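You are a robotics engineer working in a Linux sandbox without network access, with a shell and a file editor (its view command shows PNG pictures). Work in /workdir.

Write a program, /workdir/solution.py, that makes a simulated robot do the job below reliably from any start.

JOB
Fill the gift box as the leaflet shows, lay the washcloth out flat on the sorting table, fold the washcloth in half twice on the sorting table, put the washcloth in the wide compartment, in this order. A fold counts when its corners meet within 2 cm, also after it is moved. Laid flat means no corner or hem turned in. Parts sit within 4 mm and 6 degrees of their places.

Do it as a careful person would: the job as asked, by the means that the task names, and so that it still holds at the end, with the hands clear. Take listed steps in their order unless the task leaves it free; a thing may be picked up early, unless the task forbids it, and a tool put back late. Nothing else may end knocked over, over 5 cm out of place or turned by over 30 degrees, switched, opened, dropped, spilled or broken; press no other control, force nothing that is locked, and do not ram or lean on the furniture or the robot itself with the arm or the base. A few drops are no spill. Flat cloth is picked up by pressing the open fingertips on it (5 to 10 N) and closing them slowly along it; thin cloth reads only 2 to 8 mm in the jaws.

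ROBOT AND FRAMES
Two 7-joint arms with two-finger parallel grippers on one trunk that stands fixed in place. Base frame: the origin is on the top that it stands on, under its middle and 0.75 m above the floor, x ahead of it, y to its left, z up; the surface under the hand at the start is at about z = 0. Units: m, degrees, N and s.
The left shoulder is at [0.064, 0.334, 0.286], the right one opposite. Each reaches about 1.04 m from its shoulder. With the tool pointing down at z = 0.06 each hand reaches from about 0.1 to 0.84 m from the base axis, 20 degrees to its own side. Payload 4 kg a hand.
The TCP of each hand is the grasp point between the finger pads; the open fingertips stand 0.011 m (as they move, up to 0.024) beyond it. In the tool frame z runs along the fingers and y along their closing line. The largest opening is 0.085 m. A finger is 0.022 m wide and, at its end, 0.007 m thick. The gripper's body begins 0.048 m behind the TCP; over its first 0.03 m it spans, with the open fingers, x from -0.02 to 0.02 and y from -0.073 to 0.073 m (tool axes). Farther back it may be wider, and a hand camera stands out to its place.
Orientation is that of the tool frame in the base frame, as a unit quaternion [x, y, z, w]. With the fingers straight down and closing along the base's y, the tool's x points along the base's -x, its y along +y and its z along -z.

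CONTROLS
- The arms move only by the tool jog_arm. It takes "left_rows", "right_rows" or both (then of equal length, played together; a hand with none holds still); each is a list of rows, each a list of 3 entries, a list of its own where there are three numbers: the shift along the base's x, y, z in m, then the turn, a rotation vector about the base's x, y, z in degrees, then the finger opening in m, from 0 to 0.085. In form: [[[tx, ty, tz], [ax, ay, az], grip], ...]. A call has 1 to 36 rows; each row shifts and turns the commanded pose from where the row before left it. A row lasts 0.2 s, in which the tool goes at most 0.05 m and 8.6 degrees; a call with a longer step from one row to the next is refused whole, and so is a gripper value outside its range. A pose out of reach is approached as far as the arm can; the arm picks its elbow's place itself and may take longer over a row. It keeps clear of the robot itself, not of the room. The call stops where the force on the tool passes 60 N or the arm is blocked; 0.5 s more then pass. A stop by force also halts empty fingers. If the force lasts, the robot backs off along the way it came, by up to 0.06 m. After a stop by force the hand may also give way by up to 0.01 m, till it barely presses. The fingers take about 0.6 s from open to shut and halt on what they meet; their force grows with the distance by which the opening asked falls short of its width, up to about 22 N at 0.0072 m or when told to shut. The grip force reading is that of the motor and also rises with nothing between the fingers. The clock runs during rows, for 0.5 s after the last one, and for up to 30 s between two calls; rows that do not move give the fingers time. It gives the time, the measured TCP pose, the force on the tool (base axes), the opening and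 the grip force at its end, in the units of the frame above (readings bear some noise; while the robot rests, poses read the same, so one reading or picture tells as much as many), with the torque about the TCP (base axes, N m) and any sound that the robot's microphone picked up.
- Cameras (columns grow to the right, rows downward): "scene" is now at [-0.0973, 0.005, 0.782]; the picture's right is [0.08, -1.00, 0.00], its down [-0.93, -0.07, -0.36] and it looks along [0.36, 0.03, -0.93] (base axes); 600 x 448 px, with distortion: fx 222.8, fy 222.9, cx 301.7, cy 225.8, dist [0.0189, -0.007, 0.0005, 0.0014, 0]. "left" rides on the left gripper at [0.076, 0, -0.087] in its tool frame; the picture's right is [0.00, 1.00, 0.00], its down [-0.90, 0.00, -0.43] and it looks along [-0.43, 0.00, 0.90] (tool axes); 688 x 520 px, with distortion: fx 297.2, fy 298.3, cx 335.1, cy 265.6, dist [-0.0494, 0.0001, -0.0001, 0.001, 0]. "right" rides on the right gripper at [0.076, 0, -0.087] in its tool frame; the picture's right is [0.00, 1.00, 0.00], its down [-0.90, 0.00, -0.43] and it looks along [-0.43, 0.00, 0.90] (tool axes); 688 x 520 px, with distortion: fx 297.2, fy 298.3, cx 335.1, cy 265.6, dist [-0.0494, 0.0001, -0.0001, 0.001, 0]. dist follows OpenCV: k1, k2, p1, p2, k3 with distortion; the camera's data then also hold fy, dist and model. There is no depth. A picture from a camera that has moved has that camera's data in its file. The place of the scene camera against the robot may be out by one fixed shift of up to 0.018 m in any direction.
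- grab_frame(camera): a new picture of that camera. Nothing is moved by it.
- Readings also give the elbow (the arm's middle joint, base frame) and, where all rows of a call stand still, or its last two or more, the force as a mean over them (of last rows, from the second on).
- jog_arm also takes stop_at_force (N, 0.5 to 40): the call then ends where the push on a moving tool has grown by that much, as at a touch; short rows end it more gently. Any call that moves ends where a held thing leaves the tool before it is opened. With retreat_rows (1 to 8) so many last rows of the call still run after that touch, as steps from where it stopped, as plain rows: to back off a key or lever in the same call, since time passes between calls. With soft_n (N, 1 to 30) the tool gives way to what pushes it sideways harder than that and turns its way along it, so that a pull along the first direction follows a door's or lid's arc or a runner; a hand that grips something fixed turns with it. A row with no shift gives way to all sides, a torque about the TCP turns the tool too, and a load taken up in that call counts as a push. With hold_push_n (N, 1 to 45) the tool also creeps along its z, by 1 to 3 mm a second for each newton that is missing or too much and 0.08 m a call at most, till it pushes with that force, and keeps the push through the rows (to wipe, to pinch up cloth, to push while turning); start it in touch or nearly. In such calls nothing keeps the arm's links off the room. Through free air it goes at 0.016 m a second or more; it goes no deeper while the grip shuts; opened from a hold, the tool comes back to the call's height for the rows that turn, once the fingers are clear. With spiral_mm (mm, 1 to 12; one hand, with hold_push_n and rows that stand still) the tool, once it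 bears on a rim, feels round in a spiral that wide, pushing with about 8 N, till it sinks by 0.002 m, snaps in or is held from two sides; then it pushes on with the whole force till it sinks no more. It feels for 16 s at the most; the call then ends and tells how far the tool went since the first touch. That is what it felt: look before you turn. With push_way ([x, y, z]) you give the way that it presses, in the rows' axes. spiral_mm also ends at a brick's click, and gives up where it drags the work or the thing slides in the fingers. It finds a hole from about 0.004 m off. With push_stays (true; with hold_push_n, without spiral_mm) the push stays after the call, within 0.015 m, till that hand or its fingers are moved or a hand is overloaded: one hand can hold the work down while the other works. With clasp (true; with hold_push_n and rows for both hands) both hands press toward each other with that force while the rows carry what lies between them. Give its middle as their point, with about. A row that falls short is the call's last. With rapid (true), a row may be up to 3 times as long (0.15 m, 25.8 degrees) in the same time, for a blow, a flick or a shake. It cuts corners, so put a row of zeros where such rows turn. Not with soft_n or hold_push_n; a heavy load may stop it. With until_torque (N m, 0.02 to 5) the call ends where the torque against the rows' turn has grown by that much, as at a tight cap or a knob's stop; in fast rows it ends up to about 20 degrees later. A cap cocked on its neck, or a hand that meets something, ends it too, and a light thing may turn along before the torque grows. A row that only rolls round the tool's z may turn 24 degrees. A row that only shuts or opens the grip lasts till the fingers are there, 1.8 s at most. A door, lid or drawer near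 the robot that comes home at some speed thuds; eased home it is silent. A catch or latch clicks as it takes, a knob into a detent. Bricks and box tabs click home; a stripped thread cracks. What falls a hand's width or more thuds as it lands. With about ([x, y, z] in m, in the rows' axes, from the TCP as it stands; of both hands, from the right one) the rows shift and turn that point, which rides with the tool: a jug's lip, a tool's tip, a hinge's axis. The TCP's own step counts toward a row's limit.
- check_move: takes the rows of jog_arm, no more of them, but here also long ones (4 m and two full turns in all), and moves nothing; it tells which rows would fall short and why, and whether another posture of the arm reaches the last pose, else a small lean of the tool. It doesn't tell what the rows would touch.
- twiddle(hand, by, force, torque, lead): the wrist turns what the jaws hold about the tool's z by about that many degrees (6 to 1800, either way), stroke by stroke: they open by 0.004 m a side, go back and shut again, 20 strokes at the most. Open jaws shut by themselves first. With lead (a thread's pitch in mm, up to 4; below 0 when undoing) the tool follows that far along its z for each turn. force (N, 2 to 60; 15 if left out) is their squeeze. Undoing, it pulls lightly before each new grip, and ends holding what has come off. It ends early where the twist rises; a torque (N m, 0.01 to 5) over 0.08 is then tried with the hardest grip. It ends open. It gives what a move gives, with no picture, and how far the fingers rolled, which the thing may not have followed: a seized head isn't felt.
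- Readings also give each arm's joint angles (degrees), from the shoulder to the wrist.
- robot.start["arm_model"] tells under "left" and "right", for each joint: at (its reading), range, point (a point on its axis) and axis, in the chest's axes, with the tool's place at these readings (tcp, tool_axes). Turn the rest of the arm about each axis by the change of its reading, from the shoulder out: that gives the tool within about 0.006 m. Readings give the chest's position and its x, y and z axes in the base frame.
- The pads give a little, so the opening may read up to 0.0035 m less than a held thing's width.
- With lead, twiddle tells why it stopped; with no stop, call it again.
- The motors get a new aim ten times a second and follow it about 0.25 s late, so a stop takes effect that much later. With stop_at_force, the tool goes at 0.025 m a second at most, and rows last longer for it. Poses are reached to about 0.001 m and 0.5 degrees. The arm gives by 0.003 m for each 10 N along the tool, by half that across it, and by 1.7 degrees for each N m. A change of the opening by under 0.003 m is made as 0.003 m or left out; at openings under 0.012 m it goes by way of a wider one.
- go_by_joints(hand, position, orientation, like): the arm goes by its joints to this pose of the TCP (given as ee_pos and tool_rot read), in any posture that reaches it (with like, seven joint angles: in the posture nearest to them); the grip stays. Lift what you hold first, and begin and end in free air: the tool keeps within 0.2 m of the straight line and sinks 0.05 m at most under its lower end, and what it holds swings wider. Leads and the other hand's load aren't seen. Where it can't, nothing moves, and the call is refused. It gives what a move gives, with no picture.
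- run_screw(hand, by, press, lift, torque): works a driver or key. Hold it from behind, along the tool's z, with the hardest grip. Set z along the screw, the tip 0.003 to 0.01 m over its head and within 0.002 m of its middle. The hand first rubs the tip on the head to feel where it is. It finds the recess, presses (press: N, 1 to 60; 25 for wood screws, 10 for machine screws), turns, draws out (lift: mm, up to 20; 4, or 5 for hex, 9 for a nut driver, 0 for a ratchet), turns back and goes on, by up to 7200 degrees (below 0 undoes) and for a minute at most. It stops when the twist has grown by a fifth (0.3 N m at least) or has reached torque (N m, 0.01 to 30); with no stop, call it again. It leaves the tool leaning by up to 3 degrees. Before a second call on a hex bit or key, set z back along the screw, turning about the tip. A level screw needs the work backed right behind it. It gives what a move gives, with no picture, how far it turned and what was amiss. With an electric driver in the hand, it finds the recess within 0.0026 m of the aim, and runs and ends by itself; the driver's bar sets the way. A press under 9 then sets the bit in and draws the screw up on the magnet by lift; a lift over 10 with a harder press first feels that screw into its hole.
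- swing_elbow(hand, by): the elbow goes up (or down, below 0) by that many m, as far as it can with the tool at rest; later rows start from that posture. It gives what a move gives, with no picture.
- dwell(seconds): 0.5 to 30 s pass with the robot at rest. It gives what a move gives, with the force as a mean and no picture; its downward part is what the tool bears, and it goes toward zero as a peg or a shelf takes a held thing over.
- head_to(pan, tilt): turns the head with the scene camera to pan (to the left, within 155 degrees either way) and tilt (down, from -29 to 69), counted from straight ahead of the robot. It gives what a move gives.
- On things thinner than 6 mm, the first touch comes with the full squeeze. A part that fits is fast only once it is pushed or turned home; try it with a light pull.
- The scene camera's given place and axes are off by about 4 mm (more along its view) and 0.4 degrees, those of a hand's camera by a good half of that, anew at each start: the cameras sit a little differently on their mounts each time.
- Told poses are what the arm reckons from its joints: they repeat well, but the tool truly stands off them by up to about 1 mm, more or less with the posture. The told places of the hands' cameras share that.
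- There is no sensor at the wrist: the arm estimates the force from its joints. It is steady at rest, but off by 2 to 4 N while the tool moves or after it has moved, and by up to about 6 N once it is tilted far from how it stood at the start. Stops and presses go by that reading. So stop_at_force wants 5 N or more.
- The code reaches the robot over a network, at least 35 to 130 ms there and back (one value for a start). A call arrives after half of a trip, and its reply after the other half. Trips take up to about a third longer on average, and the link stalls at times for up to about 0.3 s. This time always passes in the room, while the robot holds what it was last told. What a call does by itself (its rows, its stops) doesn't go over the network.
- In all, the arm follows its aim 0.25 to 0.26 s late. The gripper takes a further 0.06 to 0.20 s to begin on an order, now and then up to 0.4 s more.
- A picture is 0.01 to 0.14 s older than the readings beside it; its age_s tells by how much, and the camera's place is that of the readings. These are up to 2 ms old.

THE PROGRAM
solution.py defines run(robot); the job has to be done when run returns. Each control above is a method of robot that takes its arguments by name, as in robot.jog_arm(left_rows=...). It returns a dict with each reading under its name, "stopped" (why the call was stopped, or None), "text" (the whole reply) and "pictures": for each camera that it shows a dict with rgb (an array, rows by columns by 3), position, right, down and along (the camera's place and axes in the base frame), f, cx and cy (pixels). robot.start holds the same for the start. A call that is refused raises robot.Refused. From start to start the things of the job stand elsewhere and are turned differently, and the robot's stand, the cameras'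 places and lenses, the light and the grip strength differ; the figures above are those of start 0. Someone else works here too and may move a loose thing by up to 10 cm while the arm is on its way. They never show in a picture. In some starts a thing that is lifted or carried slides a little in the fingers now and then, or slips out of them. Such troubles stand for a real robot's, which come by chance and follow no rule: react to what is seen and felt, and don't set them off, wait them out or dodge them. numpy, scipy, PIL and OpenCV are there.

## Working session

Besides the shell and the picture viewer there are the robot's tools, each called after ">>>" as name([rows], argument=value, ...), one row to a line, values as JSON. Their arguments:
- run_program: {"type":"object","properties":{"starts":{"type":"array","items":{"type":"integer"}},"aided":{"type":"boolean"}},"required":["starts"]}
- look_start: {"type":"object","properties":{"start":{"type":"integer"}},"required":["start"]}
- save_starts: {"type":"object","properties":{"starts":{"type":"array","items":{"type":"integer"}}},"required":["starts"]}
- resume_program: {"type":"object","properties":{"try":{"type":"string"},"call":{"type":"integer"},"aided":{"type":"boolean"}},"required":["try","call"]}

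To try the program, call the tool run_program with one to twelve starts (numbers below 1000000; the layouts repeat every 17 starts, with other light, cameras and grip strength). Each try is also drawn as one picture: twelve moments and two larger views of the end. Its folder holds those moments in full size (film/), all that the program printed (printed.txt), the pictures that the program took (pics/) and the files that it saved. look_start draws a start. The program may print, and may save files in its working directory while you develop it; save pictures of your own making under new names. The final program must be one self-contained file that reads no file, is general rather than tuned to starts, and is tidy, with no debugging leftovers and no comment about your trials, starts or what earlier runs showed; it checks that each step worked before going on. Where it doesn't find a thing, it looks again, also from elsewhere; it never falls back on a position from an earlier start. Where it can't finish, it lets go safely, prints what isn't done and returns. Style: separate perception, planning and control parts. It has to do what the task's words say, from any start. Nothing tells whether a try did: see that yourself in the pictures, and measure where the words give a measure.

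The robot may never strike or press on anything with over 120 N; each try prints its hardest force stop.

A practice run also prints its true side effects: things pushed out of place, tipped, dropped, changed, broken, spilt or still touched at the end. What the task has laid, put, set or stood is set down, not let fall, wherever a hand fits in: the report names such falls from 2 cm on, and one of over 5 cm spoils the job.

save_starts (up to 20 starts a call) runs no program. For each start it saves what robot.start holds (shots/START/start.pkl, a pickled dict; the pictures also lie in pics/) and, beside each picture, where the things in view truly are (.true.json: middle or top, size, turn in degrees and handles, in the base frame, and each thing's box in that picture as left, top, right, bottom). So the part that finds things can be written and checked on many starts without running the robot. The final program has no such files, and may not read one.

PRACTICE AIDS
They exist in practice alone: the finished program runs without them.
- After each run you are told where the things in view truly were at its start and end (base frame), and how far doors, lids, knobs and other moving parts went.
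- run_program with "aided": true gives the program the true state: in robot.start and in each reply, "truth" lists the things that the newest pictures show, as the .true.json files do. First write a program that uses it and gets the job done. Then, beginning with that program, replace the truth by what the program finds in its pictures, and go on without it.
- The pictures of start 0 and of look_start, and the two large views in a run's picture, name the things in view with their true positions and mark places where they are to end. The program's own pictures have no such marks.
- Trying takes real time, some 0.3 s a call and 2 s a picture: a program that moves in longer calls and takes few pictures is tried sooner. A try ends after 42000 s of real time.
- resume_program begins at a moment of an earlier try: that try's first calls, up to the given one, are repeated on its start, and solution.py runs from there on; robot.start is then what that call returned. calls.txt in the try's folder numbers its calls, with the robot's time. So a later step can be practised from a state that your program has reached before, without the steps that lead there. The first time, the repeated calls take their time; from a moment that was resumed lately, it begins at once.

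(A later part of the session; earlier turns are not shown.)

```bash
cd /workdir; cat src/d_view.py src/e_shapes.py src/f_parts.py
```

```text
# ======================================================================================
# Perception: cameras and colours
# ======================================================================================

class View:
    """A picture with its camera."""

    def __init__(self, picture, cast=np.ones(3)):
        self.rgb, self.cast = np.asarray(picture["rgb"]), cast
        self.position = np.array(picture["position"], float)
        axes = np.array([picture[key] for key in ("right", "down", "along")], float)
        self.axes = Rotation.from_matrix(axes).as_matrix()
        self.matrix = np.array([[picture["f"], 0, picture["cx"]],
                                [0, picture.get("fy", picture["f"]), picture["cy"]], [0, 0, 1]])
        self.dist = np.array(picture.get("dist", np.zeros(5)), float)

    def remounted(self, error):
        """This view with its camera shifted (m) and turned (rad) in its own axes."""
        view = copy.copy(self)
        view.position = self.position + error[:3] @ self.axes
        view.axes = Rotation.from_rotvec(error[3:]).as_matrix().T @ self.axes
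        return view

    def project(self, points):
        local = (np.asarray(points) - self.position) @ self.axes.T
        depth = np.maximum(local[..., 2], 1e-4)
        x, y = local[..., 0] / depth, local[..., 1] / depth
        k1, k2, p1, p2 = self.dist[:4]
        r2 = np.minimum(x * x + y * y, 4.0)
        k = 1 + k1 * r2 + k2 * r2 * r2
        x, y = (x * k + 2 * p1 * x * y + p2 * (r2 + 2 * x * x),
                y * k + p1 * (r2 + 2 * y * y) + 2 * p2 * x * y)
        pixels = np.stack([x, y], -1) * np.diag(self.matrix)[:2] + self.matrix[:2, 2]
        return np.clip(pixels, -1e4, 1e4)

    def rays(self, pixels):
        flat = cv2.undistortPoints(np.array(pixels, float).reshape(-1, 1, 2), self.matrix, self.dist)
        return np.column_stack([flat.reshape(-1, 2), np.ones(len(flat))]) @ self.axes

    def on_level(self, pixels, z):
        """Where the pixels' rays meet the level at height z."""
        rays = self.rays(pixels)
        return self.position + rays * (z - self.position[2]) / rays[:, 2:]

    @cached_property
    def log_rgb(self):
        return np.log(cv2.GaussianBlur(self.rgb.astype(np.float32), (0, 0), 0.7) + 4)

    @cached_property
    def magenta(self):
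        """Red and blue against green: little changed by shadow or by warm or cold light."""
        return self.log_rgb @ np.float32([1, -2, 1])

    @cached_property
    def past_fingers(self):
        """The part of a hand camera's picture that open fingers leave free."""
        rows, columns = np.indices(self.rgb.shape[:2])
        x = (columns - self.matrix[0, 2]) / self.matrix[0, 0]
        y = (rows - self.matrix[1, 2]) / self.matrix[1, 1]
        return (y < 0.11) | ((abs(x) < 0.3) & (y < 0.58))

    @cached_property
    def white(self):
        """The darkest channel, as a share of what is bright in the picture."""
        darkest = cv2.GaussianBlur(self.rgb.astype(np.float32), (0, 0), 0.6).min(2)
        return darkest / np.percentile(darkest, 95)

    @cached_property
    def hsv(self):
        """Hue (degrees), saturation and value, freed of the camera's colour cast."""
        neutral = cv2.GaussianBlur(self.rgb.astype(np.float32), (0, 0), 0.7) / (255 * self.cast)
        return cv2.cvtColor(neutral.astype(np.float32), cv2.COLOR_RGB2HSV)

    @cached_property
    def brown(self):
        """Red against green, which tells card from wood; dulled where a jar's colour shows."""
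        red = cv2.GaussianBlur(self.log_rgb @ np.float32([1, -1, 0]), (0, 0), 0.7)
        red -= math.log(self.cast[0] / self.cast[1])
        gaudy = (self.hsv[..., 1] > 0.68) | (abs(wrap(self.hsv[..., 0] - 40)) > 35) | (red > 0.45)
        return np.where(gaudy, 0.12, np.maximum(red, 0.08))

    @staticmethod
    def at_pixels(image, pixels):
        """Values of `image` at pixels; 0 outside."""
        flat = np.reshape(pixels, (-1, pixels.shape[-2], 2)).astype(np.float32)
        values = cv2.remap(np.asarray(image, np.float32), flat, None, cv2.INTER_LINEAR)
        return values.reshape(pixels.shape[:-1] + image.shape[2:])

    def sample(self, image, points):
        """Values of `image`, which is as large as the picture, at points in the room."""
        return self.at_pixels(image, self.project(points))


class Grid:
    """A raster on a level of the room, for pictures seen from straight above."""

    def __init__(self, frame, u_range, v_range, cell):
        self.frame, self.cell = frame, cell
        self.u, self.v = np.arange(*u_range, cell), np.arange(*v_range, cell)

    def points(self, z):
        u, v = np.meshgrid(self.u, self.v)
        return self.frame.to_base(np.stack([u, v, np.full_like(u, z)], -1))

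    def to_base(self, cells, z=0.0):
        """Points in the room for (column, row) pairs."""
        local = np.asarray(cells, float) * self.cell + [self.u[0], self.v[0]]
        return self.frame.to_base(np.concatenate([local, np.full_like(local[..., :1], z)], -1))

    def to_cells(self, points):
        return (self.frame.to_local(points)[..., :2] - [self.u[0], self.v[0]]) / self.cell


# ======================================================================================
# Perception: things of known shape
# ======================================================================================

def search(view, image, marks, centre, reach, yaws, cell=0.003):
    """Frame near `centre` at which `image` best agrees with `marks`, rows of u, v, z, weight."""
    rim = math.ceil(np.linalg.norm(marks[:, :2], axis=1).max() / cell) + 1
    count = 2 * round(reach / cell) + 1
    bounds = np.array([-(count // 2 + rim), count // 2 + rim + 0.5]) * cell
    grid = Grid(Frame(at_height(centre, 0), 0), bounds, bounds, cell)
    levels = {z: view.sample(image, grid.points(z)) for z in set(marks[:, 2])}
    best = (-np.inf, None)
    for yaw in yaws:
        offsets = (marks[:, :2] @ Frame(None, yaw).axes[:2, :2] / cell).round().astype(int) + rim
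        score = sum(weight * levels[z][row:row + count, column:column + count]
                    for (column, row), (z, weight) in zip(offsets, marks[:, 2:].astype(float)))
        if score.max() > best[0]:
            row, column = np.unravel_index(score.argmax(), score.shape)
            best = score.max(), Frame(grid.to_base([column + rim, row + rim]), float(yaw))
    return best[1]


class Edges:
    """Straight borders of a thing in its own frame, cut into short pieces."""

    def __init__(self, borders, piece=0.016):
        """`borders` holds start, end and the side on which the picture's values are higher."""
        points, inward = [], []
        for start, end, side in borders:
            count = max(1, round(math.dist(start, end) / piece))
            points += list(np.linspace(start, end, count * 9).reshape(count, 9, 3))
            inward += [side] * count
        self.points, self.inward = np.array(points), np.array(inward, float)

    def marks(self, gap):
        """Marks for `search`: on the thing and beside it, `gap` from each piece."""
        return np.concatenate([
            np.column_stack([(self.points[:, 4] + sign * gap * self.inward).round(3),
                             np.full(len(self.points), sign)]) for sign in (1, -1)])

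    def sight(self, view, image, frame, reach, contrast):
        """Which pieces show within `reach` metres of their places, their pixels and normals."""
        points = frame.to_base(self.points)
        pixels = view.project(points)
        along = pixels[:, -1] - pixels[:, 0]
        normal = along[:, ::-1] * [1, -1] / (np.linalg.norm(along, axis=1)[:, None] + 1e-9)
        inward = view.project(points[:, 4] + 0.001 * self.inward @ frame.axes) - pixels[:, 4]
        normal *= np.sign((normal * inward).sum(1))[:, None]
        most = max(2.0, reach * view.matrix[0, 0] / math.dist(points.mean((0, 1)), view.position))
        steps = np.arange(-most - 1.5, most + 1.6, 0.25)
        across = pixels[:, :, None] + steps[:, None] * normal[:, None, None]
        profiles = view.at_pixels(image, across).mean(1)
        rise = profiles[:, 8:] - profiles[:, :-8]
        peak = rise[:, 2:-2].argmax(1) + 2
        left, top, right = (rise[np.arange(len(rise)), peak + k] for k in (-2, 0, 2))
        shift = steps[peak + 4] + 0.25 * (right - left) / np.maximum(2 * top - left - right, 1e-9)
        in_view = view.at_pixels(view.past_fingers, across).min((1, 2)) > 0.99
        seen = in_view & (top > contrast) & (top >= np.maximum(left, right))
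        return seen, in_view, pixels[:, 4] + shift[:, None] * normal, normal


@dataclass
class Fit:
    """A fitted frame, the error of the camera's mount, and how well the borders agree."""
    frame: Frame
    mount: np.ndarray
    agreement: float
    pieces: int


MOUNT_SPREAD = np.array([0.002, 0.002, 0.005, 0.004, 0.004, 0.004])
LEVEL_PLAY, NO_PLAY = (0.02, 0.02, 0, 5, 0, 0), (0,) * 6


def fit_edges(sights, frame, reaches, contrast, play=LEVEL_PLAY, mount_free=False):
    """Move `frame` till the borders meet those in the pictures; `sights` are (view, image, edges).

    `play` tells how far the frame may be off, in the order of Frame.moved.
    """
    spread = np.r_[play, MOUNT_SPREAD * mount_free]
    free = np.flatnonzero(spread)
    state = np.zeros(len(free))

    def unpack(state):
        values = np.zeros(len(spread))
        values[free] = state * spread[free]
        return frame.moved(values[:3], *values[3:6]), values[6:]

    def misses(state, found):
        placed, mount = unpack(state)
        return np.concatenate([
            ((view.remounted(mount).project(placed.to_base(edges.points[seen, 4]))
              - pixels[seen]) * normal[seen]).sum(1)
            for (view, _, edges), (seen, _, pixels, normal) in zip(sights, found)])

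    for reach in reaches:
        placed, mount = unpack(state)
        found = [edges.sight(view.remounted(mount), image, placed, reach, contrast)
                 for view, image, edges in sights]
        slack = 0.5 + 100 * reach
        state = least_squares(lambda state: np.r_[misses(state, found) / slack, 0.5 * state], state,
                              loss="cauchy").x
    agreeing = int((abs(misses(state, found)) < 1.2).sum())
    DBG["misses"] = misses(state, found); DBG["found"] = found #DBG
    return Fit(*unpack(state), agreeing / max(1, sum(row[1].sum() for row in found)), agreeing)


def box_walls():
    """Middle lines of the walls' tops, short of the corners, with their normals."""
    u, v = BOX_HALF - BOX_WALL / 2
    return ([((x, 0.006 - v, BOX_RIM), (x, v - 0.006, BOX_RIM), unit(0)) for x in (-u, u)]
            + [((0.006 - u, y, BOX_RIM), (u - 0.006, y, BOX_RIM), unit(90)) for y in (-v, DIVIDER, v)])


RIM = Edges([(start - side * BOX_WALL / 2, end - side * BOX_WALL / 2, side)
             for start, end, normal in box_walls() for side in (normal, -normal)])


def spot_box(view, centre):
    """The box anywhere around `centre`, by the thin white lines of its rim; None if not there."""
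    lines = cv2.morphologyEx(view.log_rgb.min(2), cv2.MORPH_TOPHAT, np.ones((7, 7)))
    lines = cv2.GaussianBlur(np.minimum(lines, 0.25) * view.past_fingers, (0, 0), 1.5)
    marks = np.array([(*point, 1) for start, end, _ in box_walls()
                      for point in np.linspace(start, end, round(math.dist(start, end) / 0.015))])
    frame = search(view, lines, marks, centre, 0.25, range(-180, 180, 2))
    return fit_box([view], frame, mount_free=True)


def fit_box(views, frame, play=LEVEL_PLAY, mount_free=False):
    fit = fit_edges([(view, view.white, RIM) for view in views], frame,
                    (0.007, 0.003, 0.0015), 0.03, play, mount_free)
    return fit if fit.agreement > 0.5 and fit.pieces > 25 else None


FACE_UP = np.array([0, LEAFLET_RIDGE, LEAFLET_HEIGHT]) / math.hypot(LEAFLET_RIDGE, LEAFLET_HEIGHT)
LEAFLET_BORDER = Edges(
    [((0.006 - LEAFLET_HALF_WIDTH, 0, 0), (LEAFLET_HALF_WIDTH - 0.006, 0, 0), unit(90))]
    + [(side * LEAFLET_HALF_WIDTH * unit(0) + 0.01 * FACE_UP,
        side * LEAFLET_HALF_WIDTH * unit(0) + 0.15 * FACE_UP, -side * unit(0)) for side in (-1, 1)])


def spot_leaflet(view, centre, reach=0.22):
    """The leaflet that faces the robot, by the foot and the sides of its white front; or None."""
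    pale = cv2.GaussianBlur(view.log_rgb.min(2), (0, 0), 1.5)
    pale = np.clip(pale, *np.percentile(pale[view.past_fingers], (30, 97)))
    pale = (pale - pale.mean()) * view.past_fingers
    frame = search(view, pale, LEAFLET_BORDER.marks(0.005), centre, reach, range(-130, -9, 2), 0.004)
    fit = fit_edges([(view, view.white, LEAFLET_BORDER)], frame, (0.01, 0.004), 0.03)
    return fit if fit.agreement > 0.5 and fit.pieces > 20 else None


# ======================================================================================
# Perception: jars, strips and the leaflet's plan
# ======================================================================================

# Hue, its tolerance and the least saturation of each jar, under white light.
COLOURS = {"orange": (25, 12, 0.66), "yellow": (49, 11, 0.55), "green": (137, 30, 0.25),
           "blue": (217, 16, 0.36), "purple": (259, 23, 0.22), "pink": (329, 24, 0.2)}
ROUND = np.array([unit(angle) for angle in range(0, 361, 15)])
LID_BORDER = Edges([(LID_RADIUS * a, LID_RADIUS * b, -unit(bearing(a + b)))
                    for a, b in zip(ROUND, ROUND[1:])])
JAR_HULL = np.concatenate([radius * ROUND[1:] - UP * depth for radius, depth in (
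    (LID_RADIUS, 0), (JAR_RADIUS, 0.02), (JAR_RADIUS, 0.028), (JAR_RADIUS, JAR_HEIGHT))])


def white_of(view, box):
    """The colour in which this camera shows the white floor of the empty box."""
    floor = Grid(box, (-0.05, 0.05), (0.02, 0.1), 0.005).points(BOX_FLOOR)
    colour = np.median(view.sample(view.rgb, floor).reshape(-1, 3), axis=0)
    return colour / colour.mean()


def colour_mask(hsv, colour, floor=0.05):
    hue, tolerance, saturation = COLOURS[colour]
    return ((abs(wrap(hsv[..., 0] - hue)) < tolerance) & (hsv[..., 1] > saturation)
            & (hsv[..., 2] > floor))


def patches(mask, least):
    """Contours of the patches in `mask` that have at least so many pixels."""
    mask = cv2.morphologyEx(mask.astype(np.uint8), cv2.MORPH_OPEN, np.ones((3, 3)))
    contours = cv2.findContours(mask, cv2.RETR_EXTERNAL, cv2.CHAIN_APPROX_NONE)[0]
    return [contour[:, 0] for contour in contours if cv2.contourArea(contour) >= least]


def spot_jars(view, colour):
    """Rough places of the patches that have a jar's colour and size, the likeliest first."""
    found = []
    for pixels in patches(colour_mask(view.hsv, colour), 60):
        if view.rays(pixels)[:, 2].max() < -0.2:
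            rim = view.on_level(pixels, 0.06)
            area = cv2.contourArea(rim[:, :2].astype(np.float32))
            if 0.0006 < area < 0.0045:
                found.append((abs(area - 0.002), rim.mean(0)))
    return [place for _, place in sorted(found, key=lambda pair: pair[0])]


def outline_jar(views, colour, place):
    """The frame on the lid of the jar near `place`, by its coloured silhouette; or None.

    The lid and the shoulder have to fill the silhouette; label and shadow may hide the rest.
    """
    ways, reaches = ROUND[1:, :2].T, []
    for view in views:
        near = [pixels for pixels in patches(colour_mask(view.hsv, colour), 30)
                if span(view.on_level(pixels.mean(0), 0.05)[0], place) < 0.06]
        if not near:
            return None
        reaches.append((np.concatenate(near) @ ways).max(0) + 0.8)

    def frame(state):
        return Frame(state[:3], 0.0, at_height(state[3:], 0) * 1000).moved((0, 0, JAR_HEIGHT / 2))

    def misses(state):
        models = [view.project(frame(state).to_base(JAR_HULL)) @ ways for view in views]
        return np.concatenate([np.clip(reach, model[:-len(ways.T)].max(0), model.max(0)) - reach
                               for model, reach in zip(models, reaches)])

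    state = guess = np.r_[at_height(place, 0.038), 0, 0]
    for slack in (4, 1):
        state = least_squares(lambda s: np.r_[misses(s), (s - guess)[2:] / [0.004, 0.015, 0.015]],
                              state, loss="cauchy", f_scale=slack, x_scale=0.01).x
    return frame(state) if (abs(misses(state)) < 1.5).mean() > 0.6 else None


def fit_lid(views, colour, lid, play=(0.01, 0.01, 0.005, 0, 15, 15)):
    """The frame on the jar's lid near `lid`, by the lid's rim and the jar's flanks; or None."""
    if lid is None or not all(lid_shows(view, colour, lid) for view in views):
        return None
    sights = []
    for view in views:
        unlike = view.log_rgb - np.median(view.sample(view.log_rgb, lid.to_base(0.01 * ROUND)), axis=0)
        ways = bearing(lid.to_local(view.position)) + np.r_[-108:-60:12, 60:108:12]
        flanks = Edges([(JAR_RADIUS * unit(way) - UP * 0.021, JAR_RADIUS * unit(way + 12) - UP * 0.021,
                         -unit(way + 6)) for way in ways])
        sights += [(view, -np.sqrt(np.linalg.norm(unlike, axis=2) + 0.3), LID_BORDER),
                   (view, -np.sqrt(2 * unlike.std(2) + 0.3), flanks)]
    fit = fit_edges(sights, lid, (0.004, 0.002, 0.001), 0.02, play)
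    DBG["lid_fit"] = fit #DBG
    return fit.frame if fit.pieces > 18 * len(views) else None


def lid_shows(view, colour, lid):
    coloured = colour_mask(view.hsv, colour) & view.past_fingers
    return view.sample(coloured, lid.to_base(0.012 * ROUND)).mean() > 0.9


def strip_borders(length, seen_from):
    """Top and ends of the strip's face on its +v (1) or -v (-1) side."""
    u, v = length / 2, seen_from * STRIP_THICKNESS / 2
    return Edges([((0.004 - u, v, 0), (u - 0.004, v, 0), -UP)]
                 + [((side * u, v, -0.036), (side * u, v, -0.002), -side * unit(0))
                    for side in (-1, 1)], piece=0.008)


def fit_strip(views, length, strip, share=0.7, play=LEVEL_PLAY):
    """The frame on top of the strip near `strip`, if so much of its silhouette shows; or None."""
    sights = [(view, view.brown - 0.2 * view.log_rgb[..., 1],
               strip_borders(length, np.sign(strip.to_local(view.position)[1]))) for view in views]
    fit = fit_edges(sights, strip, (0.005, 0.002, 0.001), 0.015, play)
    DBG["strip_fit"] = fit #DBG
    return fit.frame if fit.pieces > share * sum(len(edges.points) for *_, edges in sights) else None


def spot_strip(view, length, centre, reach, box):
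    """A strip that stands in a holder, by its brown face against the board; None if not there."""
    u, heights = length / 2, (0.022, 0.032, 0.042)
    marks = np.array([(x, 0, z, 1) for x in np.linspace(0.004 - u, u - 0.004, 12) for z in heights]
                     + [(x, 0, 0.058, -1.5) for x in np.linspace(-u, u, 12)]
                     + [(side * (u + 0.006), 0, z, -3) for side in (-1, 1) for z in heights])
    brown = view.brown.copy()
    outline = box.to_base(list(itertools.product(*zip([*-BOX_HALF, 0], [*BOX_HALF, BOX_RIM]))))
    cv2.fillConvexPoly(brown, cv2.convexHull(view.project(outline).astype(np.int32)), 0.1)
    frame = search(view, brown, marks, centre, reach, range(-90, 90, 3), 0.002)
    frame.origin[2] = HOLDER_FLOOR + STRIP_HEIGHT
    return fit_strip([view], length, frame, 0.5)


def read_plan(view, leaflet):
    """The colours in the leaflet's view from above: the row at the divider, then the outer one."""
    cell = 0.001
    u, up = np.meshgrid(np.arange(-LEAFLET_HALF_WIDTH, LEAFLET_HALF_WIDTH, cell),
                        np.arange(0, 0.15, cell))
    face = leaflet.to_base(u[..., None] * unit(0) + up[..., None] * FACE_UP)
    hsv = view.sample(view.hsv, face) * view.sample(view.past_fingers, face)[..., None]
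    hsv[..., 0] = view.at_pixels(view.hsv[..., 0], view.project(face).round())
    hsv[..., 1] *= 1.25
    discs = {}
    for colour in COLOURS:
        circles = [(cv2.minEnclosingCircle(pixels), cv2.contourArea(pixels))
                   for pixels in patches(colour_mask(hsv, colour), 60)]
        discs[colour] = [np.array(centre) for (centre, radius), area in circles
                         if area > 0.6 * math.pi * radius ** 2]
    for centres in itertools.product(*discs.values()):
        order = sorted(zip(discs, centres), key=lambda pair: -pair[1][1])
        rows = [sorted(row, key=lambda pair: pair[1][0]) for row in (order[:3], order[3:])]
        places = np.array([[centre for _, centre in row] for row in rows])
        if max(np.ptp(places[..., 0], axis=0).max(), np.ptp(places[..., 1], axis=1).max()) < 5:
            return [[colour for colour, _ in row] for row in rows]
    return None
```

```bash
cd /workdir; cat src/j_room.py src/k_box_plan.py src/n_worker.py
```

```text
# ======================================================================================
# Planning: room and reach
# ======================================================================================

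PARKED = {"left": Pose(np.array([0.42, 0.12, 0.38]), 150.0, np.zeros(3), WIDE_OPEN),
          "right": Pose(np.array([0.25, -0.7, 0.28]), 135.0, np.zeros(3), WIDE_OPEN)}


@lru_cache
def hand_hull(opening):
    """Points on the outside of the gripper, its camera and the wrist, in the tool frame."""
    tip, half = finger_length(opening), opening / 2
    edge = np.array([[0.011, half + 0.007, tip], [0.011, half + 0.012, tip - 0.036],
                     [0.02, half + 0.029, tip - 0.041], [0.02, 0.063 + half / 4, -0.055],
                     [0.02, 0.063 + half / 4, -0.065], [0.03, 0.045, -0.085]])
    finger = np.concatenate([np.linspace(a, b, count, endpoint=False)
                             for a, b, count in zip(edge, edge[1:], (8, 4, 4, 2, 4))] + [edge[-1:]])
    fingers = [finger * [x, y, 1] for x in (-1, -0.33, 0.33, 1) for y in (-1, 1)]
    blocks = [list(itertools.product(*sides)) for sides in (
        ((0.064, 0.098), (-0.016, 0.016), (-0.113, -0.08)),
        ((-0.056, -0.028), (-0.02, 0.02), (-0.117, -0.08)),
        ((0.078,), (-0.046, 0, 0.046), (-0.166, -0.14)))]
    wrist = [unit(angle) * POST_RADIUS + UP * z for angle in range(0, 360, 45)
             for z in np.arange(-0.31, -0.09, 0.035)]
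    return np.concatenate(fingers + blocks + [wrist])


def block_distance(points, low, high):
    beyond = np.maximum(np.subtract(low, points), np.subtract(points, high))
    return np.linalg.norm(np.maximum(beyond, 0), axis=-1) + np.minimum(beyond.max(-1), 0)


def post_distance(points, foot, radius, height):
    aside = np.linalg.norm(points[..., :2] - np.asarray(foot)[:2], axis=-1) - radius
    return np.maximum(aside, points[..., 2] - height)


class Room:
    """What the hands and the cloth have to keep clear of."""

    def __init__(self):
        self.leaflet = None
        self.box = None
        self.jars = {}
        self.partitions = []

    def move_box(self, box):
        """The jars share the board with the box."""
        self.jars = {colour: lid.carried(self.box, box) for colour, lid in self.jars.items()}
        self.box = box

    def note_packed(self, part):
        top = part.goal(self.box)
        if part.colour:
            self.jars[part.colour] = top
        else:
            ends = [top.at(side * part.length / 2, 0) for side in (-1, 1)]
            self.partitions.append(tuple(self.box.to_local(ends)))

    def over_box(self, point):
        return self.box is not None and (abs(self.box.to_local(point)[:2]) < BOX_HALF).all()

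    @staticmethod
    def to_robot(points, reserve):
        mast = np.minimum(post_distance(points, (0, 0), POST_RADIUS, 0.06),
                          block_distance(points, (-0.1, -0.028, 0.05), (0.066, 0.028, 0.1)))
        pole = block_distance(points, (-0.12, -0.025, 0.1), (0.015, 0.025, 0.6))
        return np.minimum.reduce([mast, pole] + [
            post_distance(points, SHOULDER[hand], POST_RADIUS, 0.33) - reserve for hand in HANDS])

    def to_leaflet(self, points):
        u, v, z = np.moveaxis(self.leaflet.to_local(points), -1, 0)
        front = (z * LEAFLET_RIDGE - v * LEAFLET_HEIGHT) / math.hypot(LEAFLET_RIDGE, LEAFLET_HEIGHT)
        faces = np.maximum.reduce([front, v - LEAFLET_DEPTH, z - LEAFLET_HEIGHT])
        side = abs(u) - LEAFLET_HALF_WIDTH
        return np.where((side > 0) & (faces > 0), np.hypot(side, faces), np.maximum(side, faces))

    def to_box(self, points):
        local = self.box.to_local(points)
        return np.minimum(
            block_distance(local, (*-BOX_HALF, -1), (*BOX_HALF, BOX_RIM)),
            block_distance(local, (*(-BOX_HALF - 0.012), -1), (*(BOX_HALF + 0.012), 0.02)))

    def to_walls(self, points):
        """Distance to the open box: its floor, its walls and the strips that are in it."""
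        local = self.box.to_local(points)
        ends = [(start, end) for start, end, _ in box_walls()] + self.partitions
        return np.minimum.reduce([local[..., 2] - BOX_FLOOR] + [
            block_distance(local, np.minimum(start, end) - [0.002, 0.002, 1],
                           np.maximum(start, end) + [0.002, 0.002, 0]) for start, end in ends])

    def distance(self, points, reserve=0.0, inside=False):
        points = np.asarray(points)
        distances = [self.to_robot(points, reserve)]
        if self.leaflet:
            distances.append(self.to_leaflet(points))
        if self.box:
            distances.append(self.to_walls(points) if inside else self.to_box(points))
        for lid in self.jars.values():
            local = lid.to_local(points)
            distances += [np.maximum(post_distance(local, (0, 0), radius, top), -JAR_HEIGHT - local[..., 2])
                          for radius, top in ((LID_RADIUS + 0.001, 0.0), (JAR_RADIUS, -0.016))]
        return np.minimum.reduce(distances)

    def clearance(self, *poses, inside=False):
        """Least room around the hand; the robot keeps a reserve of its own from its posts."""
        hulls = [pose.p + hand_hull(pose.grip) @ pose.rot.T for pose in poses]
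        return self.distance(np.concatenate(hulls), 0.013, inside).min()


def in_reach(hand, pose):
    """Whether the arm, elbow up, can take the pose with the yaw as it is counted."""
    way = pose.rot[:, 2]
    arm = pose.p - WRIST_TO_TCP * way - SHOULDER[hand]
    length = np.linalg.norm(arm)
    if not 0.252 < length < UPPER_ARM + FOREARM - 0.008:
        return False
    along = arm / length
    across = UP - along * along[2]
    part = (length ** 2 + UPPER_ARM ** 2 - FOREARM ** 2) / (2 * length)
    elbow = along * part + across / np.linalg.norm(across) * math.sqrt(UPPER_ARM ** 2 - part ** 2)
    bend = math.degrees(math.acos(np.clip((arm - elbow) @ way / FOREARM, -1, 1)))
    return bend < 114 and 10 < pose.yaw - wrist_bearing(hand, pose) < 350


def leans(most, step=5):
    """Level lean vectors up to `most` degrees, the smallest first."""
    return [np.zeros(3)] + [unit(way) * size for size in range(step, most + 1, step)
                            for way in range(0, 360, 30)]


def plan_pose(room, hand, tip, yaw, lean=(0, 0, 0), grips=(0.0,), margin=0.008, most=40):
    """The pose nearest to the wanted lean that has its fingertips at `tip`, or None."""
    for extra in leans(most):
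        poses = [Pose.from_tip(tip, yaw, extra + lean, grip) for grip in grips]
        if in_reach(hand, poses[0]) and room.clearance(*poses) > margin:
            return poses[0]
    return None


def plan_view(room, hand, target, height, yaws):
    """An open hand whose camera is `height` above `target`, with it in the free part of the picture."""
    for extra in leans(30):
        for yaw in yaws:
            pose = Pose(np.zeros(3), yaw, extra, WIDE_OPEN)
            camera = pose.rot @ [CAMERA_OFFSET, 0, -CAMERA_HEIGHT]
            sight = pose.rot @ [-0.14, 0, 1]
            pose = wound(hand, pose.shifted(target - camera - sight * height))
            if in_reach(hand, pose) and room.clearance(pose) > 0.025:
                return pose
    raise Failed("no place to look from")


def plan_route(room, start, goal, lowest=0.09):
    """Poses that lead from `start` to `goal` over whatever stands between."""
    def clear(a, b):
        return room.clearance(*(a.blend(b, share) for share in np.linspace(0, 1, 13)))

    need = min(0.025, room.clearance(start) - 0.003, room.clearance(goal) - 0.003)
    for height in np.arange(lowest, 0.4, 0.04):
        up = start.raised(max(0.0, height - start.p[2]))
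        over = goal.raised(max(0.0, height - goal.p[2]))
        if clear(up, over) > need:
            break
    return [pose for pose, end in ((up, start), (over, goal)) if pose.p[2] > end.p[2]] + [goal]


# ======================================================================================
# Planning: the parts of the gift box
# ======================================================================================

CARRY_HEIGHT = 0.094

# Shifts along and across the hand's plane that are tried in turn where a part does not go in.
STRIP_OFFSETS = ((0, 0), (0, 0), (0, 0.001), (0, -0.001), (0.001, 0), (-0.001, 0), (0, 0.002), (0, -0.002))
JAR_OFFSETS = ((0, 0), (0.004, 0), (-0.004, 0), (0, 0.003), (0, -0.003))


@dataclass
class Part:
    """A strip (with a length) or a jar (with a colour), and its place in the box's frame."""
    name: str
    place: tuple
    length: float = 0.0
    colour: str = ""

    @property
    def height(self):
        return JAR_HEIGHT if self.colour else STRIP_HEIGHT

    @property
    def width(self):
        return 2 * LID_RADIUS if self.colour else STRIP_THICKNESS

    def goal(self, box):
        """The frame on its top when it is in its place."""
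        u, v, turn = self.place
        return Frame(box.at(u, v, BOX_FLOOR + self.height), box.yaw + turn)


def plan_parts(rows):
    """The parts in the order of the leaflet; `rows` are the colours that it shows."""
    inner = BOX_HALF - BOX_WALL
    u, v = (inner[0] + SLOT_OFFSET) / 2, (inner[1] + NARROW_MIDDLE) / 2 + 0.0007
    return ([Part("long strip", (0, NARROW_MIDDLE, 0), LONG_STRIP)]
            + [Part("short strip", (side * SLOT_OFFSET, NARROW_MIDDLE, 90), SHORT_STRIP)
               for side in (-1, 1)]
            + [Part(colour + " jar", (column * u, NARROW_MIDDLE + side * v, 0), colour=colour)
               for row, side in zip(rows, (1, -1)) for colour, column in zip(row, (-1, 0, 1))])


@dataclass
class Grasp:
    """The right hand on a part: fingertips `along` its u and `depth` under its top, leant along u."""
    along: float
    depth: float
    lean: float
    width: float

    def pose(self, frame, opening=0.0):
        local = Pose.from_tip((self.along, 0, -self.depth), 0.0, unit(0) * self.lean, self.width)
        return wound("right", Pose.from_rotation(frame.to_base(local.p), frame.axes.T @ local.rot,
                                                 0.0, opening))

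    def as_taken(self, frame, pose):
        """The grasp that a hand at `pose` has on the part at `frame`."""
        tip, way = frame.to_local(pose.opened(self.width).tip), frame.axes @ pose.rot[:, 2]
        return Grasp(tip[0], -tip[2], math.degrees(math.atan2(way[0], -way[2])), self.width)

    @property
    def wide(self):
        """The opening with which the fingers come onto the part."""
        return 0.010 + 1.2 * self.width

    @property
    def loose(self):
        """The opening with which they let go of it."""
        return max(0.013, self.width + 0.005)


def grasp_room(room, grasp, frame, opening):
    """Room around the hand on its way down onto `frame`; negative where it does not reach."""
    poses = [grasp.pose(frame, opening).raised(by) for by in (0, 0.03, 0.09)]
    if not all(in_reach("right", pose) for pose in poses):
        return -1.0
    return room.clearance(*poses, inside=True)


def plan_grasp(room, part, seen, goal):
    """A grasp that fits at both ends, with the part's frames there turned to suit it."""
    turns = range(0, 360, 15 if part.colour else 180)
    alongs = (0.0,) if part.length != SHORT_STRIP else (-0.032, -0.026, -0.02, 0.02, 0.026, 0.032)
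    options = []
    for lean, along, turn in itertools.product(range(-40, 41, 4), alongs, turns):
        depth = (0.024 if part.length == LONG_STRIP else 0.016) - 0.011 * abs(math.sin(math.radians(lean)))
        grasp, end = Grasp(along, depth, lean, part.width), goal.moved((0, 0, 0), turn)
        clear = grasp_room(room, grasp, end, grasp.loose)
        if clear > 0.001:
            options.append((abs(lean) + 300 * abs(along) - 2500 * min(clear, 0.008), grasp, end))
    for _, grasp, end in sorted(options, key=lambda option: option[0]):
        starts = [(min(grasp_room(room, grasp, start, grasp.wide), 0.012), start)
                  for start in (replace(seen, yaw=(end if part.colour else seen).yaw + turn)
                                for turn in turns)]
        clear, start = max(starts, key=lambda pair: pair[0] - 1e-5 * abs(
            grasp.pose(pair[1]).yaw - grasp.pose(end).yaw))
        if clear > 0.003:
            print("  grasp", part.name, grasp, "yaws %.0f %.0f" % (grasp.pose(start).yaw, grasp.pose(end).yaw), "room %.4f %.4f" % (clear, grasp_room(room, grasp, end, grasp.loose))) #DBG
            return grasp, start, end
    raise Failed(f"no room to take the {part.name}")


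def plan_carry(grasp, part, start, end):
    """Poses that lift the part, turn it upright and bring it over its place."""
    top = CARRY_HEIGHT + part.height
    first, last = grasp.pose(start), grasp.pose(end)
    turn = last.yaw - first.yaw
    over = [grasp.pose(Frame(at_height((1 - share) * start.origin + share * end.origin, top),
                             start.yaw + turned * turn))
            for share, turned in ((0.0, 0.0), (0.25, 0.5), (0.5, 1.0), (1.0, 1.0))]
    return [first.raised(0.02)] + over


def plan_entry(grasp, part, end):
    """Poses that bring the part's foot under the rim. A strip has hardly any room at its ends,
    so one end dips in first and goes up to its wall before the other follows."""
    rise = BOX_RIM - BOX_FLOOR
    if part.colour:
        return [grasp.pose(end).raised(rise + 0.004)]
    corner, pitch = np.array([-part.length / 2, 0, -part.height]), -math.degrees(0.008 / part.length)
    marks = [(0.003, 0.004, pitch), (0.003, -0.004, pitch), (-0.0008, -0.004, pitch),
             (-0.0008, -0.004, 0), (0.0, -0.0045, 0)]
    return [grasp.pose(end.moved(corner + [along, 0, rise + z], 0, pitch).moved(-corner))
            for along, z, pitch in marks]


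def plan_hover(room, lid, yaws):
    """An open hand above a jar, which its camera then sees at a slant."""
    for yaw in yaws:
        pose = plan_pose(room, "right", lid + UP * 0.075, yaw, grips=(WIDE_OPEN,), most=10)
        if pose:
            return pose
    return plan_view(room, "right", lid, 0.18, yaws)


# ======================================================================================
# The job: getting to know the table
# ======================================================================================

class Worker:
    """What the steps of the job share: the arms, the room and the ways between places."""

    def __init__(self, arms, room):
        self.arms, self.room = arms, room

    def travel(self, hand, goal, step=0.045):
        self.arms.go(hand, *plan_route(self.room, self.arms.pose(hand), goal), step=step)

    def park(self, hand):
        if span(self.arms.pose(hand).p, PARKED[hand].p) > 0.02:
            self.travel(hand, PARKED[hand])

    def look_from(self, hand, pose):
        self.travel(hand, pose)
        return self.arms.look(hand)

    def look_at(self, hand, target, height, yaws):
        return self.look_from(hand, plan_view(self.room, hand, np.asarray(target), height, yaws))

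    def find_leaflet(self):
        """Look from high above, ahead of the robot first and then to the sides."""
        for x, y in ((0.3, -0.13), (0.3, 0.05), (0.4, -0.25), (0.2, -0.1), (0.45, 0.1)):
            view = self.look_at("left", (x, y, 0), 0.5, (225, 180, 270))
            fit = spot_leaflet(view, (x, y))
            if fit:
                self.room.leaflet = fit.frame
                return
        raise Failed("the leaflet is not in sight")


class Survey(Worker):

    def rise(self):
        """Nothing is known of the table yet, so the hands first go straight up."""
        poses = {hand: self.arms.pose(hand) for hand in HANDS}
        self.arms.move({hand: [pose.raised(max(0.0, 0.36 - pose.p[2]))]
                        for hand, pose in poses.items()})

    def find_box(self):
        """Measure the box; its rim and floor also tell how the right camera sits and tints."""
        for x, y in ((0.38, -0.5), (0.3, -0.35), (0.5, -0.35), (0.25, -0.6), (0.5, -0.6)):
            overview = self.look_at("right", (x, y, 0), 0.45, (45, 90, 135))
            fit = spot_box(overview, (x, y))
            if fit:
                self.room.box = box = fit.frame
                views = [self.look_at("right", box.at(0.02, -0.05, BOX_RIM), height, [box.yaw + turn])
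                         for height, turn in ((0.2, 90), (0.17, 180), (0.2, 270))]
                fit = fit_box([overview] + views, box, mount_free=True)
            if fit:
                self.room.box, self.arms.mount["right"] = fit.frame, fit.mount
                self.arms.cast["right"] = white_of(views[0], fit.frame)
                print("box", ab(fit.frame.origin), fit.frame.yaw, fit.agreement, fit.mount) #DBG
                return
        raise Failed("the gift box is not in sight")

    def adjust_left_camera(self):
        box = self.room.box
        view = self.look_at("left", box.at(0, 0.03, BOX_RIM), 0.24, [box.yaw + 180, box.yaw + 270])
        fit = fit_box([view], box, NO_PLAY, mount_free=True)
        if fit:
            self.arms.mount["left"] = fit.mount
        self.arms.cast["left"] = white_of(view, box)

    def read_leaflet(self):
        for u, height in ((0.1, 0.27), (0.13, 0.23), (-0.1, 0.27), (0.0, 0.33)):
            leaflet = self.room.leaflet
            view = self.look_at("left", leaflet.at(u, 0, 0.04), height, [leaflet.yaw + 270])
            rows = read_plan(view, leaflet)
            if rows:
                return rows
            self.find_leaflet()
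        raise Failed("the leaflet's plan could not be read")
```

```bash
cd /workdir; cat src/o_box_job.py src/y_debug.py src/z_main.py dev/run_box.py
```

```text
# ======================================================================================
# The job: the gift box
# ======================================================================================

class BoxWork(Worker):
    """The right hand puts the parts into the box one by one."""

    # Where to look for parts and with which yaw, in the box's frame. Strips are seen at a slant.
    JAR_VANTAGES = ((0.22, -0.02, 90), (0.25, 0.08, 270), (0.05, -0.05, 90), (0.35, -0.1, 90))
    STRIP_VANTAGES = ((0.21, 0.15, 270), (0.22, -0.1, 90), (0.1, 0.05, 180), (0.3, 0.05, 0))

    def __init__(self, arms, room):
        super().__init__(arms, room)
        self.placed = []

    def note_jars(self, view):
        """Keep track of the jars that are still to be packed."""
        jars = self.room.jars
        for colour in COLOURS.keys() - {part.colour for part in self.placed}:
            known = jars[colour].origin if colour in jars else self.room.box.at(0.22, -0.07)
            for place in sorted(spot_jars(view, colour), key=lambda place: span(place, known)):
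                lid = span(place, known) < 0.3 and outline_jar([view], colour, place)
                if lid and lid_shows(view, colour, lid):
                    jars[colour] = lid
                    break

    def look_around(self, vantage=JAR_VANTAGES[0]):
        """A picture of the parts from high above."""
        u, v, turn = vantage
        box = self.room.box
        view = self.look_at("right", box.at(u, v), 0.36, [box.yaw + turn, box.yaw + turn + 180])
        self.note_jars(view)
        return view

    def find_strip(self, part):
        """Measure a strip from beside its middle, where both ends show alike."""
        for vantage in self.STRIP_VANTAGES:
            view = self.look_around(vantage)
            strip = spot_strip(view, part.length, self.room.box.at(0.2, 0.03), 0.2, self.room.box)
            print("  rough", strip and true_part(part, strip), DBG["strip_fit"].pieces) #DBG
            if strip is None:
                continue
            side = math.copysign(1, strip.to_local(view.position)[1])
            view = self.look_at("right", strip.at(0, side * 0.045), 0.14, [strip.yaw - side * 90])
            strip = fit_strip([view], part.length, strip)
            print("  fine", strip and true_part(part, strip), DBG["strip_fit"].pieces) #DBG
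            if strip:
                return strip
        raise Failed(f"the {part.name} is not in sight")

    def find_jar(self, part):
        """Measure a jar's lid from two sides."""
        for vantage in (None, *self.JAR_VANTAGES):
            if vantage:
                self.look_around(vantage)
            if part.colour not in self.room.jars:
                continue
            views, lid = [], self.room.jars[part.colour]
            for turn in (90, 180):
                yaws = [self.room.box.yaw + turn + half for half in (0, 180)]
                views.append(self.look_from("right", plan_hover(self.room, lid.origin, yaws)))
                lid = fit_lid(views, part.colour, outline_jar(views, part.colour, lid.origin))
                print("  lid", lid and (true_part(part, lid), DBG["lid_fit"].pieces)) #DBG
                if lid is None:
                    break
            else:
                upright = Frame(lid.origin, 0.0) if lid.tilt < 5 else None
                return fit_lid(views, part.colour, upright, (0.01, 0.01, 0.005, 0, 0, 0)) or lid
        raise Failed(f"the {part.name} is not in sight")

    def take(self, part, grasp, start):
        """Grip the part; returns the grasp as it came out."""
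        arms = self.arms
        pose = grasp.pose(start, grasp.wide)
        self.travel("right", pose.shifted(start.axes[2] * 0.06))
        if part.colour and not lid_shows(arms.look("right"), part.colour, start):
            raise Failed("it has been moved")
        arms.go("right", pose.shifted(start.axes[2] * 0.03))
        if arms.probe({"right": pose}, force=8.0):
            raise Failed("something is in the fingers' way")
        arms.set_grip("right", 0.0)
        print("  gripped", arms.opening("right"), arms.force("right")) #DBG
        self.check_held(part)
        return grasp.as_taken(start, arms.pose("right"))

    def holds(self, part):
        return self.arms.grip["right"] == 0 and -0.0016 < self.arms.opening("right") - part.width < 0.003

    def check_held(self, part):
        if not self.holds(part):
            raise Failed("it is not in the fingers")

    def follow_box(self):
        """Measure the box again: it stands on a loose board."""
        view, old = self.arms.look("right"), self.room.box
        fit = fit_box([view], old)
        print("  box", fit and (np.round((fit.frame.origin - old.origin) * 1e3, 1), "%.2f" % (fit.frame.yaw - old.yaw), fit.pieces)) #DBG
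        if fit is None:
            target = old.at(0, 0, BOX_RIM)
            fit = spot_box(self.look_at("right", target, 0.35, [self.arms.pose("right").yaw]), target)
            if fit is None:
                raise Failed("the box is not in sight")
        self.room.move_box(fit.frame)

    def seat(self, part, grasp, end):
        """Lower the part till it stands; where it catches, try a little to the side."""
        arms = self.arms
        for along, across in JAR_OFFSETS if part.colour else STRIP_OFFSETS:
            seat = grasp.pose(end.moved((along, across, 0)))
            if along or across:
                above = arms.pose("right").p[2] - seat.p[2] + 0.005
                arms.go("right", arms.commanded("right").raised(0.005), seat.raised(above))
            arms.creep("right", [seat], 7.0, 0.02 if part.colour else 0.0018)
            self.check_held(part)
            print("  seat %.4f" % (arms.pose("right").p[2] - seat.p[2]), along, across, arms.force("right"), bool(arms.reading["stopped"])) #DBG
            if arms.pose("right").p[2] - seat.p[2] < 0.01:
                return
        raise Failed("it does not go in")

    def let_go(self, grasp):
        loose = self.arms.commanded("right").opened(grasp.loose)
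        self.arms.go("right", loose, loose.raised(0.01), loose.raised(0.025), loose.raised(0.09))

    def carry(self, part, grasp, start, end):
        poses = plan_carry(grasp, part, start, end)
        self.arms.go("right", *poses[:2], step=0.025)
        self.arms.look("right"); print("  lifted", true_in_hand(part, grasp, start, self.arms)) #DBG
        self.arms.go("right", *poses[2:], step=0.035)
        self.check_held(part)

    def set_in(self, part, grasp, end):
        arms = self.arms
        turn = round((end.yaw - part.goal(self.room.box).yaw) / 15) * 15
        self.follow_box()
        print("  above", true_in_hand(part, grasp, end, arms)) #DBG
        end = part.goal(self.room.box).moved((0, 0, 0), turn)
        first, *entry = plan_entry(grasp, part, end)
        arms.go("right", first.raised(0.016), first.raised(0.008), step=0.02)
        if arms.creep("right", [first] + entry, force=7.0) and not part.colour:
            arms.look("right"); print("  caught", true_in_hand(part, grasp, end, arms)) #DBG
            raise Failed("it catches on the rim")
        arms.trim("right")
        self.seat(part, grasp, end)
        print("   end off", np.round(ab((arms.pose("right").p - grasp.pose(end).p) * 1e3), 1), "%.2f" % (arms.pose("right").yaw - grasp.pose(end).yaw)) #DBG
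        arms.look("right"); print("  down", true_in_hand(part, grasp, end, arms)) #DBG
        self.let_go(grasp)
        arms.look("right"); print("  placed", true_part(part, end)) #DBG
        if min(math.dist(t["centre"], end.at(0, 0, -part.height / 2)) for t in DBG["truth"][part.name]) > 0.008: raise Exception("misplaced") #DBG

    def hand_back(self, part, grasp, start):
        """Stand a part that sits askew in the fingers down, to take it anew: a strip in its
        holder, a jar in the wide compartment."""
        arms = self.arms
        if part.colour:
            start = Frame(self.room.box.at(0, WIDE_MIDDLE, BOX_FLOOR + part.height), start.yaw)
        pose, over = arms.commanded("right"), plan_carry(grasp, part, start, start)[-1]
        arms.go("right", pose.raised(over.p[2] - pose.p[2]), over, over.raised(-0.04), step=0.03)
        arms.probe({"right": grasp.pose(start)}, force=7.0)
        arms.look("right"); print("  handed back", arms.pose("right").p[2] - grasp.pose(start).p[2], true_in_hand(part, grasp, start, arms)) #DBG
        self.let_go(grasp)

    def back_off(self):
        """Open the fingers a little and draw them straight out."""
        pose = self.arms.pose("right")
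        pose = pose.opened(max(pose.grip, min(self.arms.opening("right") + 0.01, WIDE_OPEN)))
        with suppress(Stopped):
            self.arms.go("right", pose, pose.raised(max(0.0, 0.16 - pose.p[2])), step=0.025)

    def pack(self, part):
        seen = self.find_jar(part) if part.colour else self.find_strip(part)
        self.room.jars.pop(part.colour, None)
        grasp, start, end = plan_grasp(self.room, part, seen, part.goal(self.room.box))
        grasp, box = self.take(part, grasp, start), self.room.box
        try:
            self.carry(part, grasp, start, end)
            self.set_in(part, grasp, end)
        except Failed:
            if self.holds(part):
                self.hand_back(part, grasp, start.carried(box, self.room.box))
            raise
        self.placed.append(part)
        self.room.note_packed(part)

    def fill(self, parts):
        for part in parts:
            print(part.name, "t", self.arms.reading["t"]) #DBG
            for _ in range(4):
                try:
                    self.pack(part)
                    break
                except Failed as trouble:
                    print(f"The {part.name} needs another try: {trouble}")
                    self.back_off()
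                    self.arms.look("right"); print("   truth", DBG["truth"].get(part.name)) #DBG
            else:
                raise Failed(f"the {part.name} is not in the box")


import pickle, os
DBG = dict(n=0, truth={}, verbose=False)
S2 = math.sqrt(.5)
import builtins
def print(*a):
    if os.path.exists('/workdir/src') and os.getcwd() == '/workdir': return builtins.print(*a)
    with open('log.txt', 'a') as f: builtins.print('[%d]' % DBG['n'], *a, file=f)
def ab(p): return np.round([S2 * (p[0] - p[1]), S2 * (p[0] + p[1]), p[2]], 3).tolist()
def P(a, b, z=0.0): return np.array([S2 * (a + b), S2 * (b - a), z])
def note_truth(reading):
    seen = {}
    for t in reading.get('truth') or []: seen.setdefault(t['name'], []).append(t)
    DBG['truth'].update(seen)
def log_picture(arms, camera, reply):
    DBG['n'] += 1; note_truth(reply); DBG['pic'] = reply['pictures'][camera]
    p = dict(reply['pictures'][camera]); rgb = p.pop('rgb')
    cv2.imwrite('v%03d.png' % DBG['n'], rgb[:, :, ::-1])
    pickle.dump(dict(p, truth=reply.get('truth'), camera=camera, mount=arms.mount[camera], cast=arms.cast[camera], t=arms.reading['t']), open('v%03d.pkl' % DBG['n'], 'wb'))
def log_jog(arms, steps, trouble):
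    if DBG['verbose'] or (trouble and 'force on' not in trouble and 'grown' not in trouble):
        for h in steps:
            q = arms.pose(h)
            print('   jog', h, 't', arms.reading['t'], ab(q.p), 'goal', ab(steps[h][-1].p), 'yaw %.0f/%.0f' % (q.yaw, steps[h][-1].yaw), 'F', arms.force(h), 'op', arms.opening(h), (trouble or '')[:110])
        if trouble and 'short' in trouble: print('    ', [l[:250] for l in arms.reading['text'].split('\n') if 'reach' in l])
def true_corners():
    t = DBG['truth'].get('washcloth')
    return np.array(t[0]['own_corners']) if t else None
def true_gap(p):
    C = true_corners()
    if C is None: return ''
    d = np.linalg.norm((C - p)[:, :2], axis=1); return 'c%d:%.0fmm' % (d.argmin(), d.min() * 1000)
def true_cloth():
    t = DBG['truth'].get('washcloth')
    return ('open %.2f top %.3f' % (t[0]['lies_open'], t[0]['top_z']), [ab(c) for c in t[0]['own_corners']]) if t else ''
def fold_report():
    t = DBG['truth']['washcloth'][0]; C = np.array([ab(c) for c in t['own_corners']])
    D = np.linalg.norm(C[:, None] - C[None], axis=2); H = np.linalg.norm((C[:, None] - C[None])[..., :2], axis=2); near = D < 0.1
    return 'gap3d %.3f xy %.3f top %.3f' % (D[near].max(), H[near].max(), t['top_z']), C.tolist()
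def log_outline(arms, hand, outline):
    v = View(DBG['pic']); im = cv2.convertScaleAbs(v.rgb[:, :, ::-1].copy(), alpha=1.3)
    if outline is not None:
        for c in outline.corners:
            q = tuple(v.project(c.point).astype(int).tolist()); cv2.circle(im, q, 6, (0, 255, 255), 1); cv2.putText(im, '%.0f' % c.angle, (q[0] + 6, q[1]), 0, 0.45, (0, 255, 255), 1)
    if true_corners() is not None:
        for c in true_corners(): cv2.circle(im, tuple(v.project(c).astype(int).tolist()), 2, (0, 255, 0), -1)
    cv2.imwrite('o%03d.jpg' % DBG['n'], im)
def true_leaflet(room):
    L = DBG['truth']['gift leaflet'][0]; room.leaflet = Frame(at_height(L['centre'], 0) - unit(L['yaw'] + 90) * 0.0965, L['yaw'])
def true_room(robot):
    room = Room(); note_truth(robot.start); T = DBG['truth']
    if 'gift box' not in T: T['gift box'] = [dict(centre=[0.327, -0.419, 0], yaw=-45)]
    L = T['gift leaflet'][0]; room.leaflet = Frame(at_height(L['centre'], 0) - unit(L['yaw'] + 90) * 0.0965, L['yaw'])
    B = T['gift box'][0]; room.box = Frame(at_height(B['centre'], 0), B['yaw'])
    return room


def true_part(part, frame):
    ts = DBG['truth'].get(part.name)
    if not ts: return ''
    c = frame.at(0, 0, -part.height / 2); t = min(ts, key=lambda t: math.dist(t['centre'], c)); d = (np.array(t['centre']) - c) * 1e3
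    return '%s y%.1f t%s/%.1f@%.0f' % (np.round([S2 * (d[0] - d[1]), S2 * (d[0] + d[1]), d[2]], 1).tolist(), 0 if part.colour else wrap(t['yaw'] - frame.yaw, 180), t.get('tilt'), frame.tilt, bearing(frame.lean) + 45)
def true_in_hand(part, grasp, frame, arms):
    now = arms.pose('right'); nom = grasp.pose(frame); R = now.rot @ nom.rot.T
    up = R @ frame.axes[2]
    f = Frame(now.p + R @ (frame.origin - nom.p), bearing(R @ frame.axes[0]), unit(bearing(up)) * math.degrees(math.acos(min(1, up[2]))))
    pickle.dump((part.name, part.length, part.colour, f.origin, f.yaw, f.lean, grasp.along), open('h%03d.pkl' % DBG['n'], 'wb'))
    return true_part(part, f) + ' op %.4f' % arms.opening('right')


def run(robot):
    arms, room = Arms(robot), Room()
    survey, box, cloth = Survey(arms, room), BoxWork(arms, room), ClothWork(arms, room)
    try:
        survey.rise()
        survey.find_leaflet()
        survey.park("left")
        survey.find_box()
        box.look_around()
        survey.adjust_left_camera()
        rows = survey.read_leaflet()
        survey.park("left")
        box.fill(plan_parts(rows))
        box.park("right")
        print("BOX DONE", arms.reading["t"]) #DBG
        cloth.pack()
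    except Failed as trouble:
        print("Not done:", trouble)
    print("end", arms.reading["t"]) #DBG
def run(robot):
    arms, room = Arms(robot), Room()
    survey, box = Survey(arms, room), BoxWork(arms, room)
    try:
        survey.rise()
        survey.find_leaflet()
        survey.park("left")
        survey.find_box()
        box.look_around()
        survey.adjust_left_camera()
        rows = survey.read_leaflet(); print(rows)
        survey.park("left")
        for part in plan_parts(rows):
            print(part.name, "t", arms.reading["t"])
            for _ in range(3):
                try:
                    box.pack(part); break
                except Failed as trouble:
                    print(f"RETRY {part.name}: {trouble}")
                    box.back_off()
                    arms.look("right"); print("   truth", [(t["centre"], t["yaw"], t["tilt"], t["foot_top_z"]) for t in DBG["truth"].get(part.name)])
                    if "sight" in str(trouble): print("SKIP"); break
    except Failed as e:
        print('FAILED', e)
    print('end', arms.reading['t'])
```

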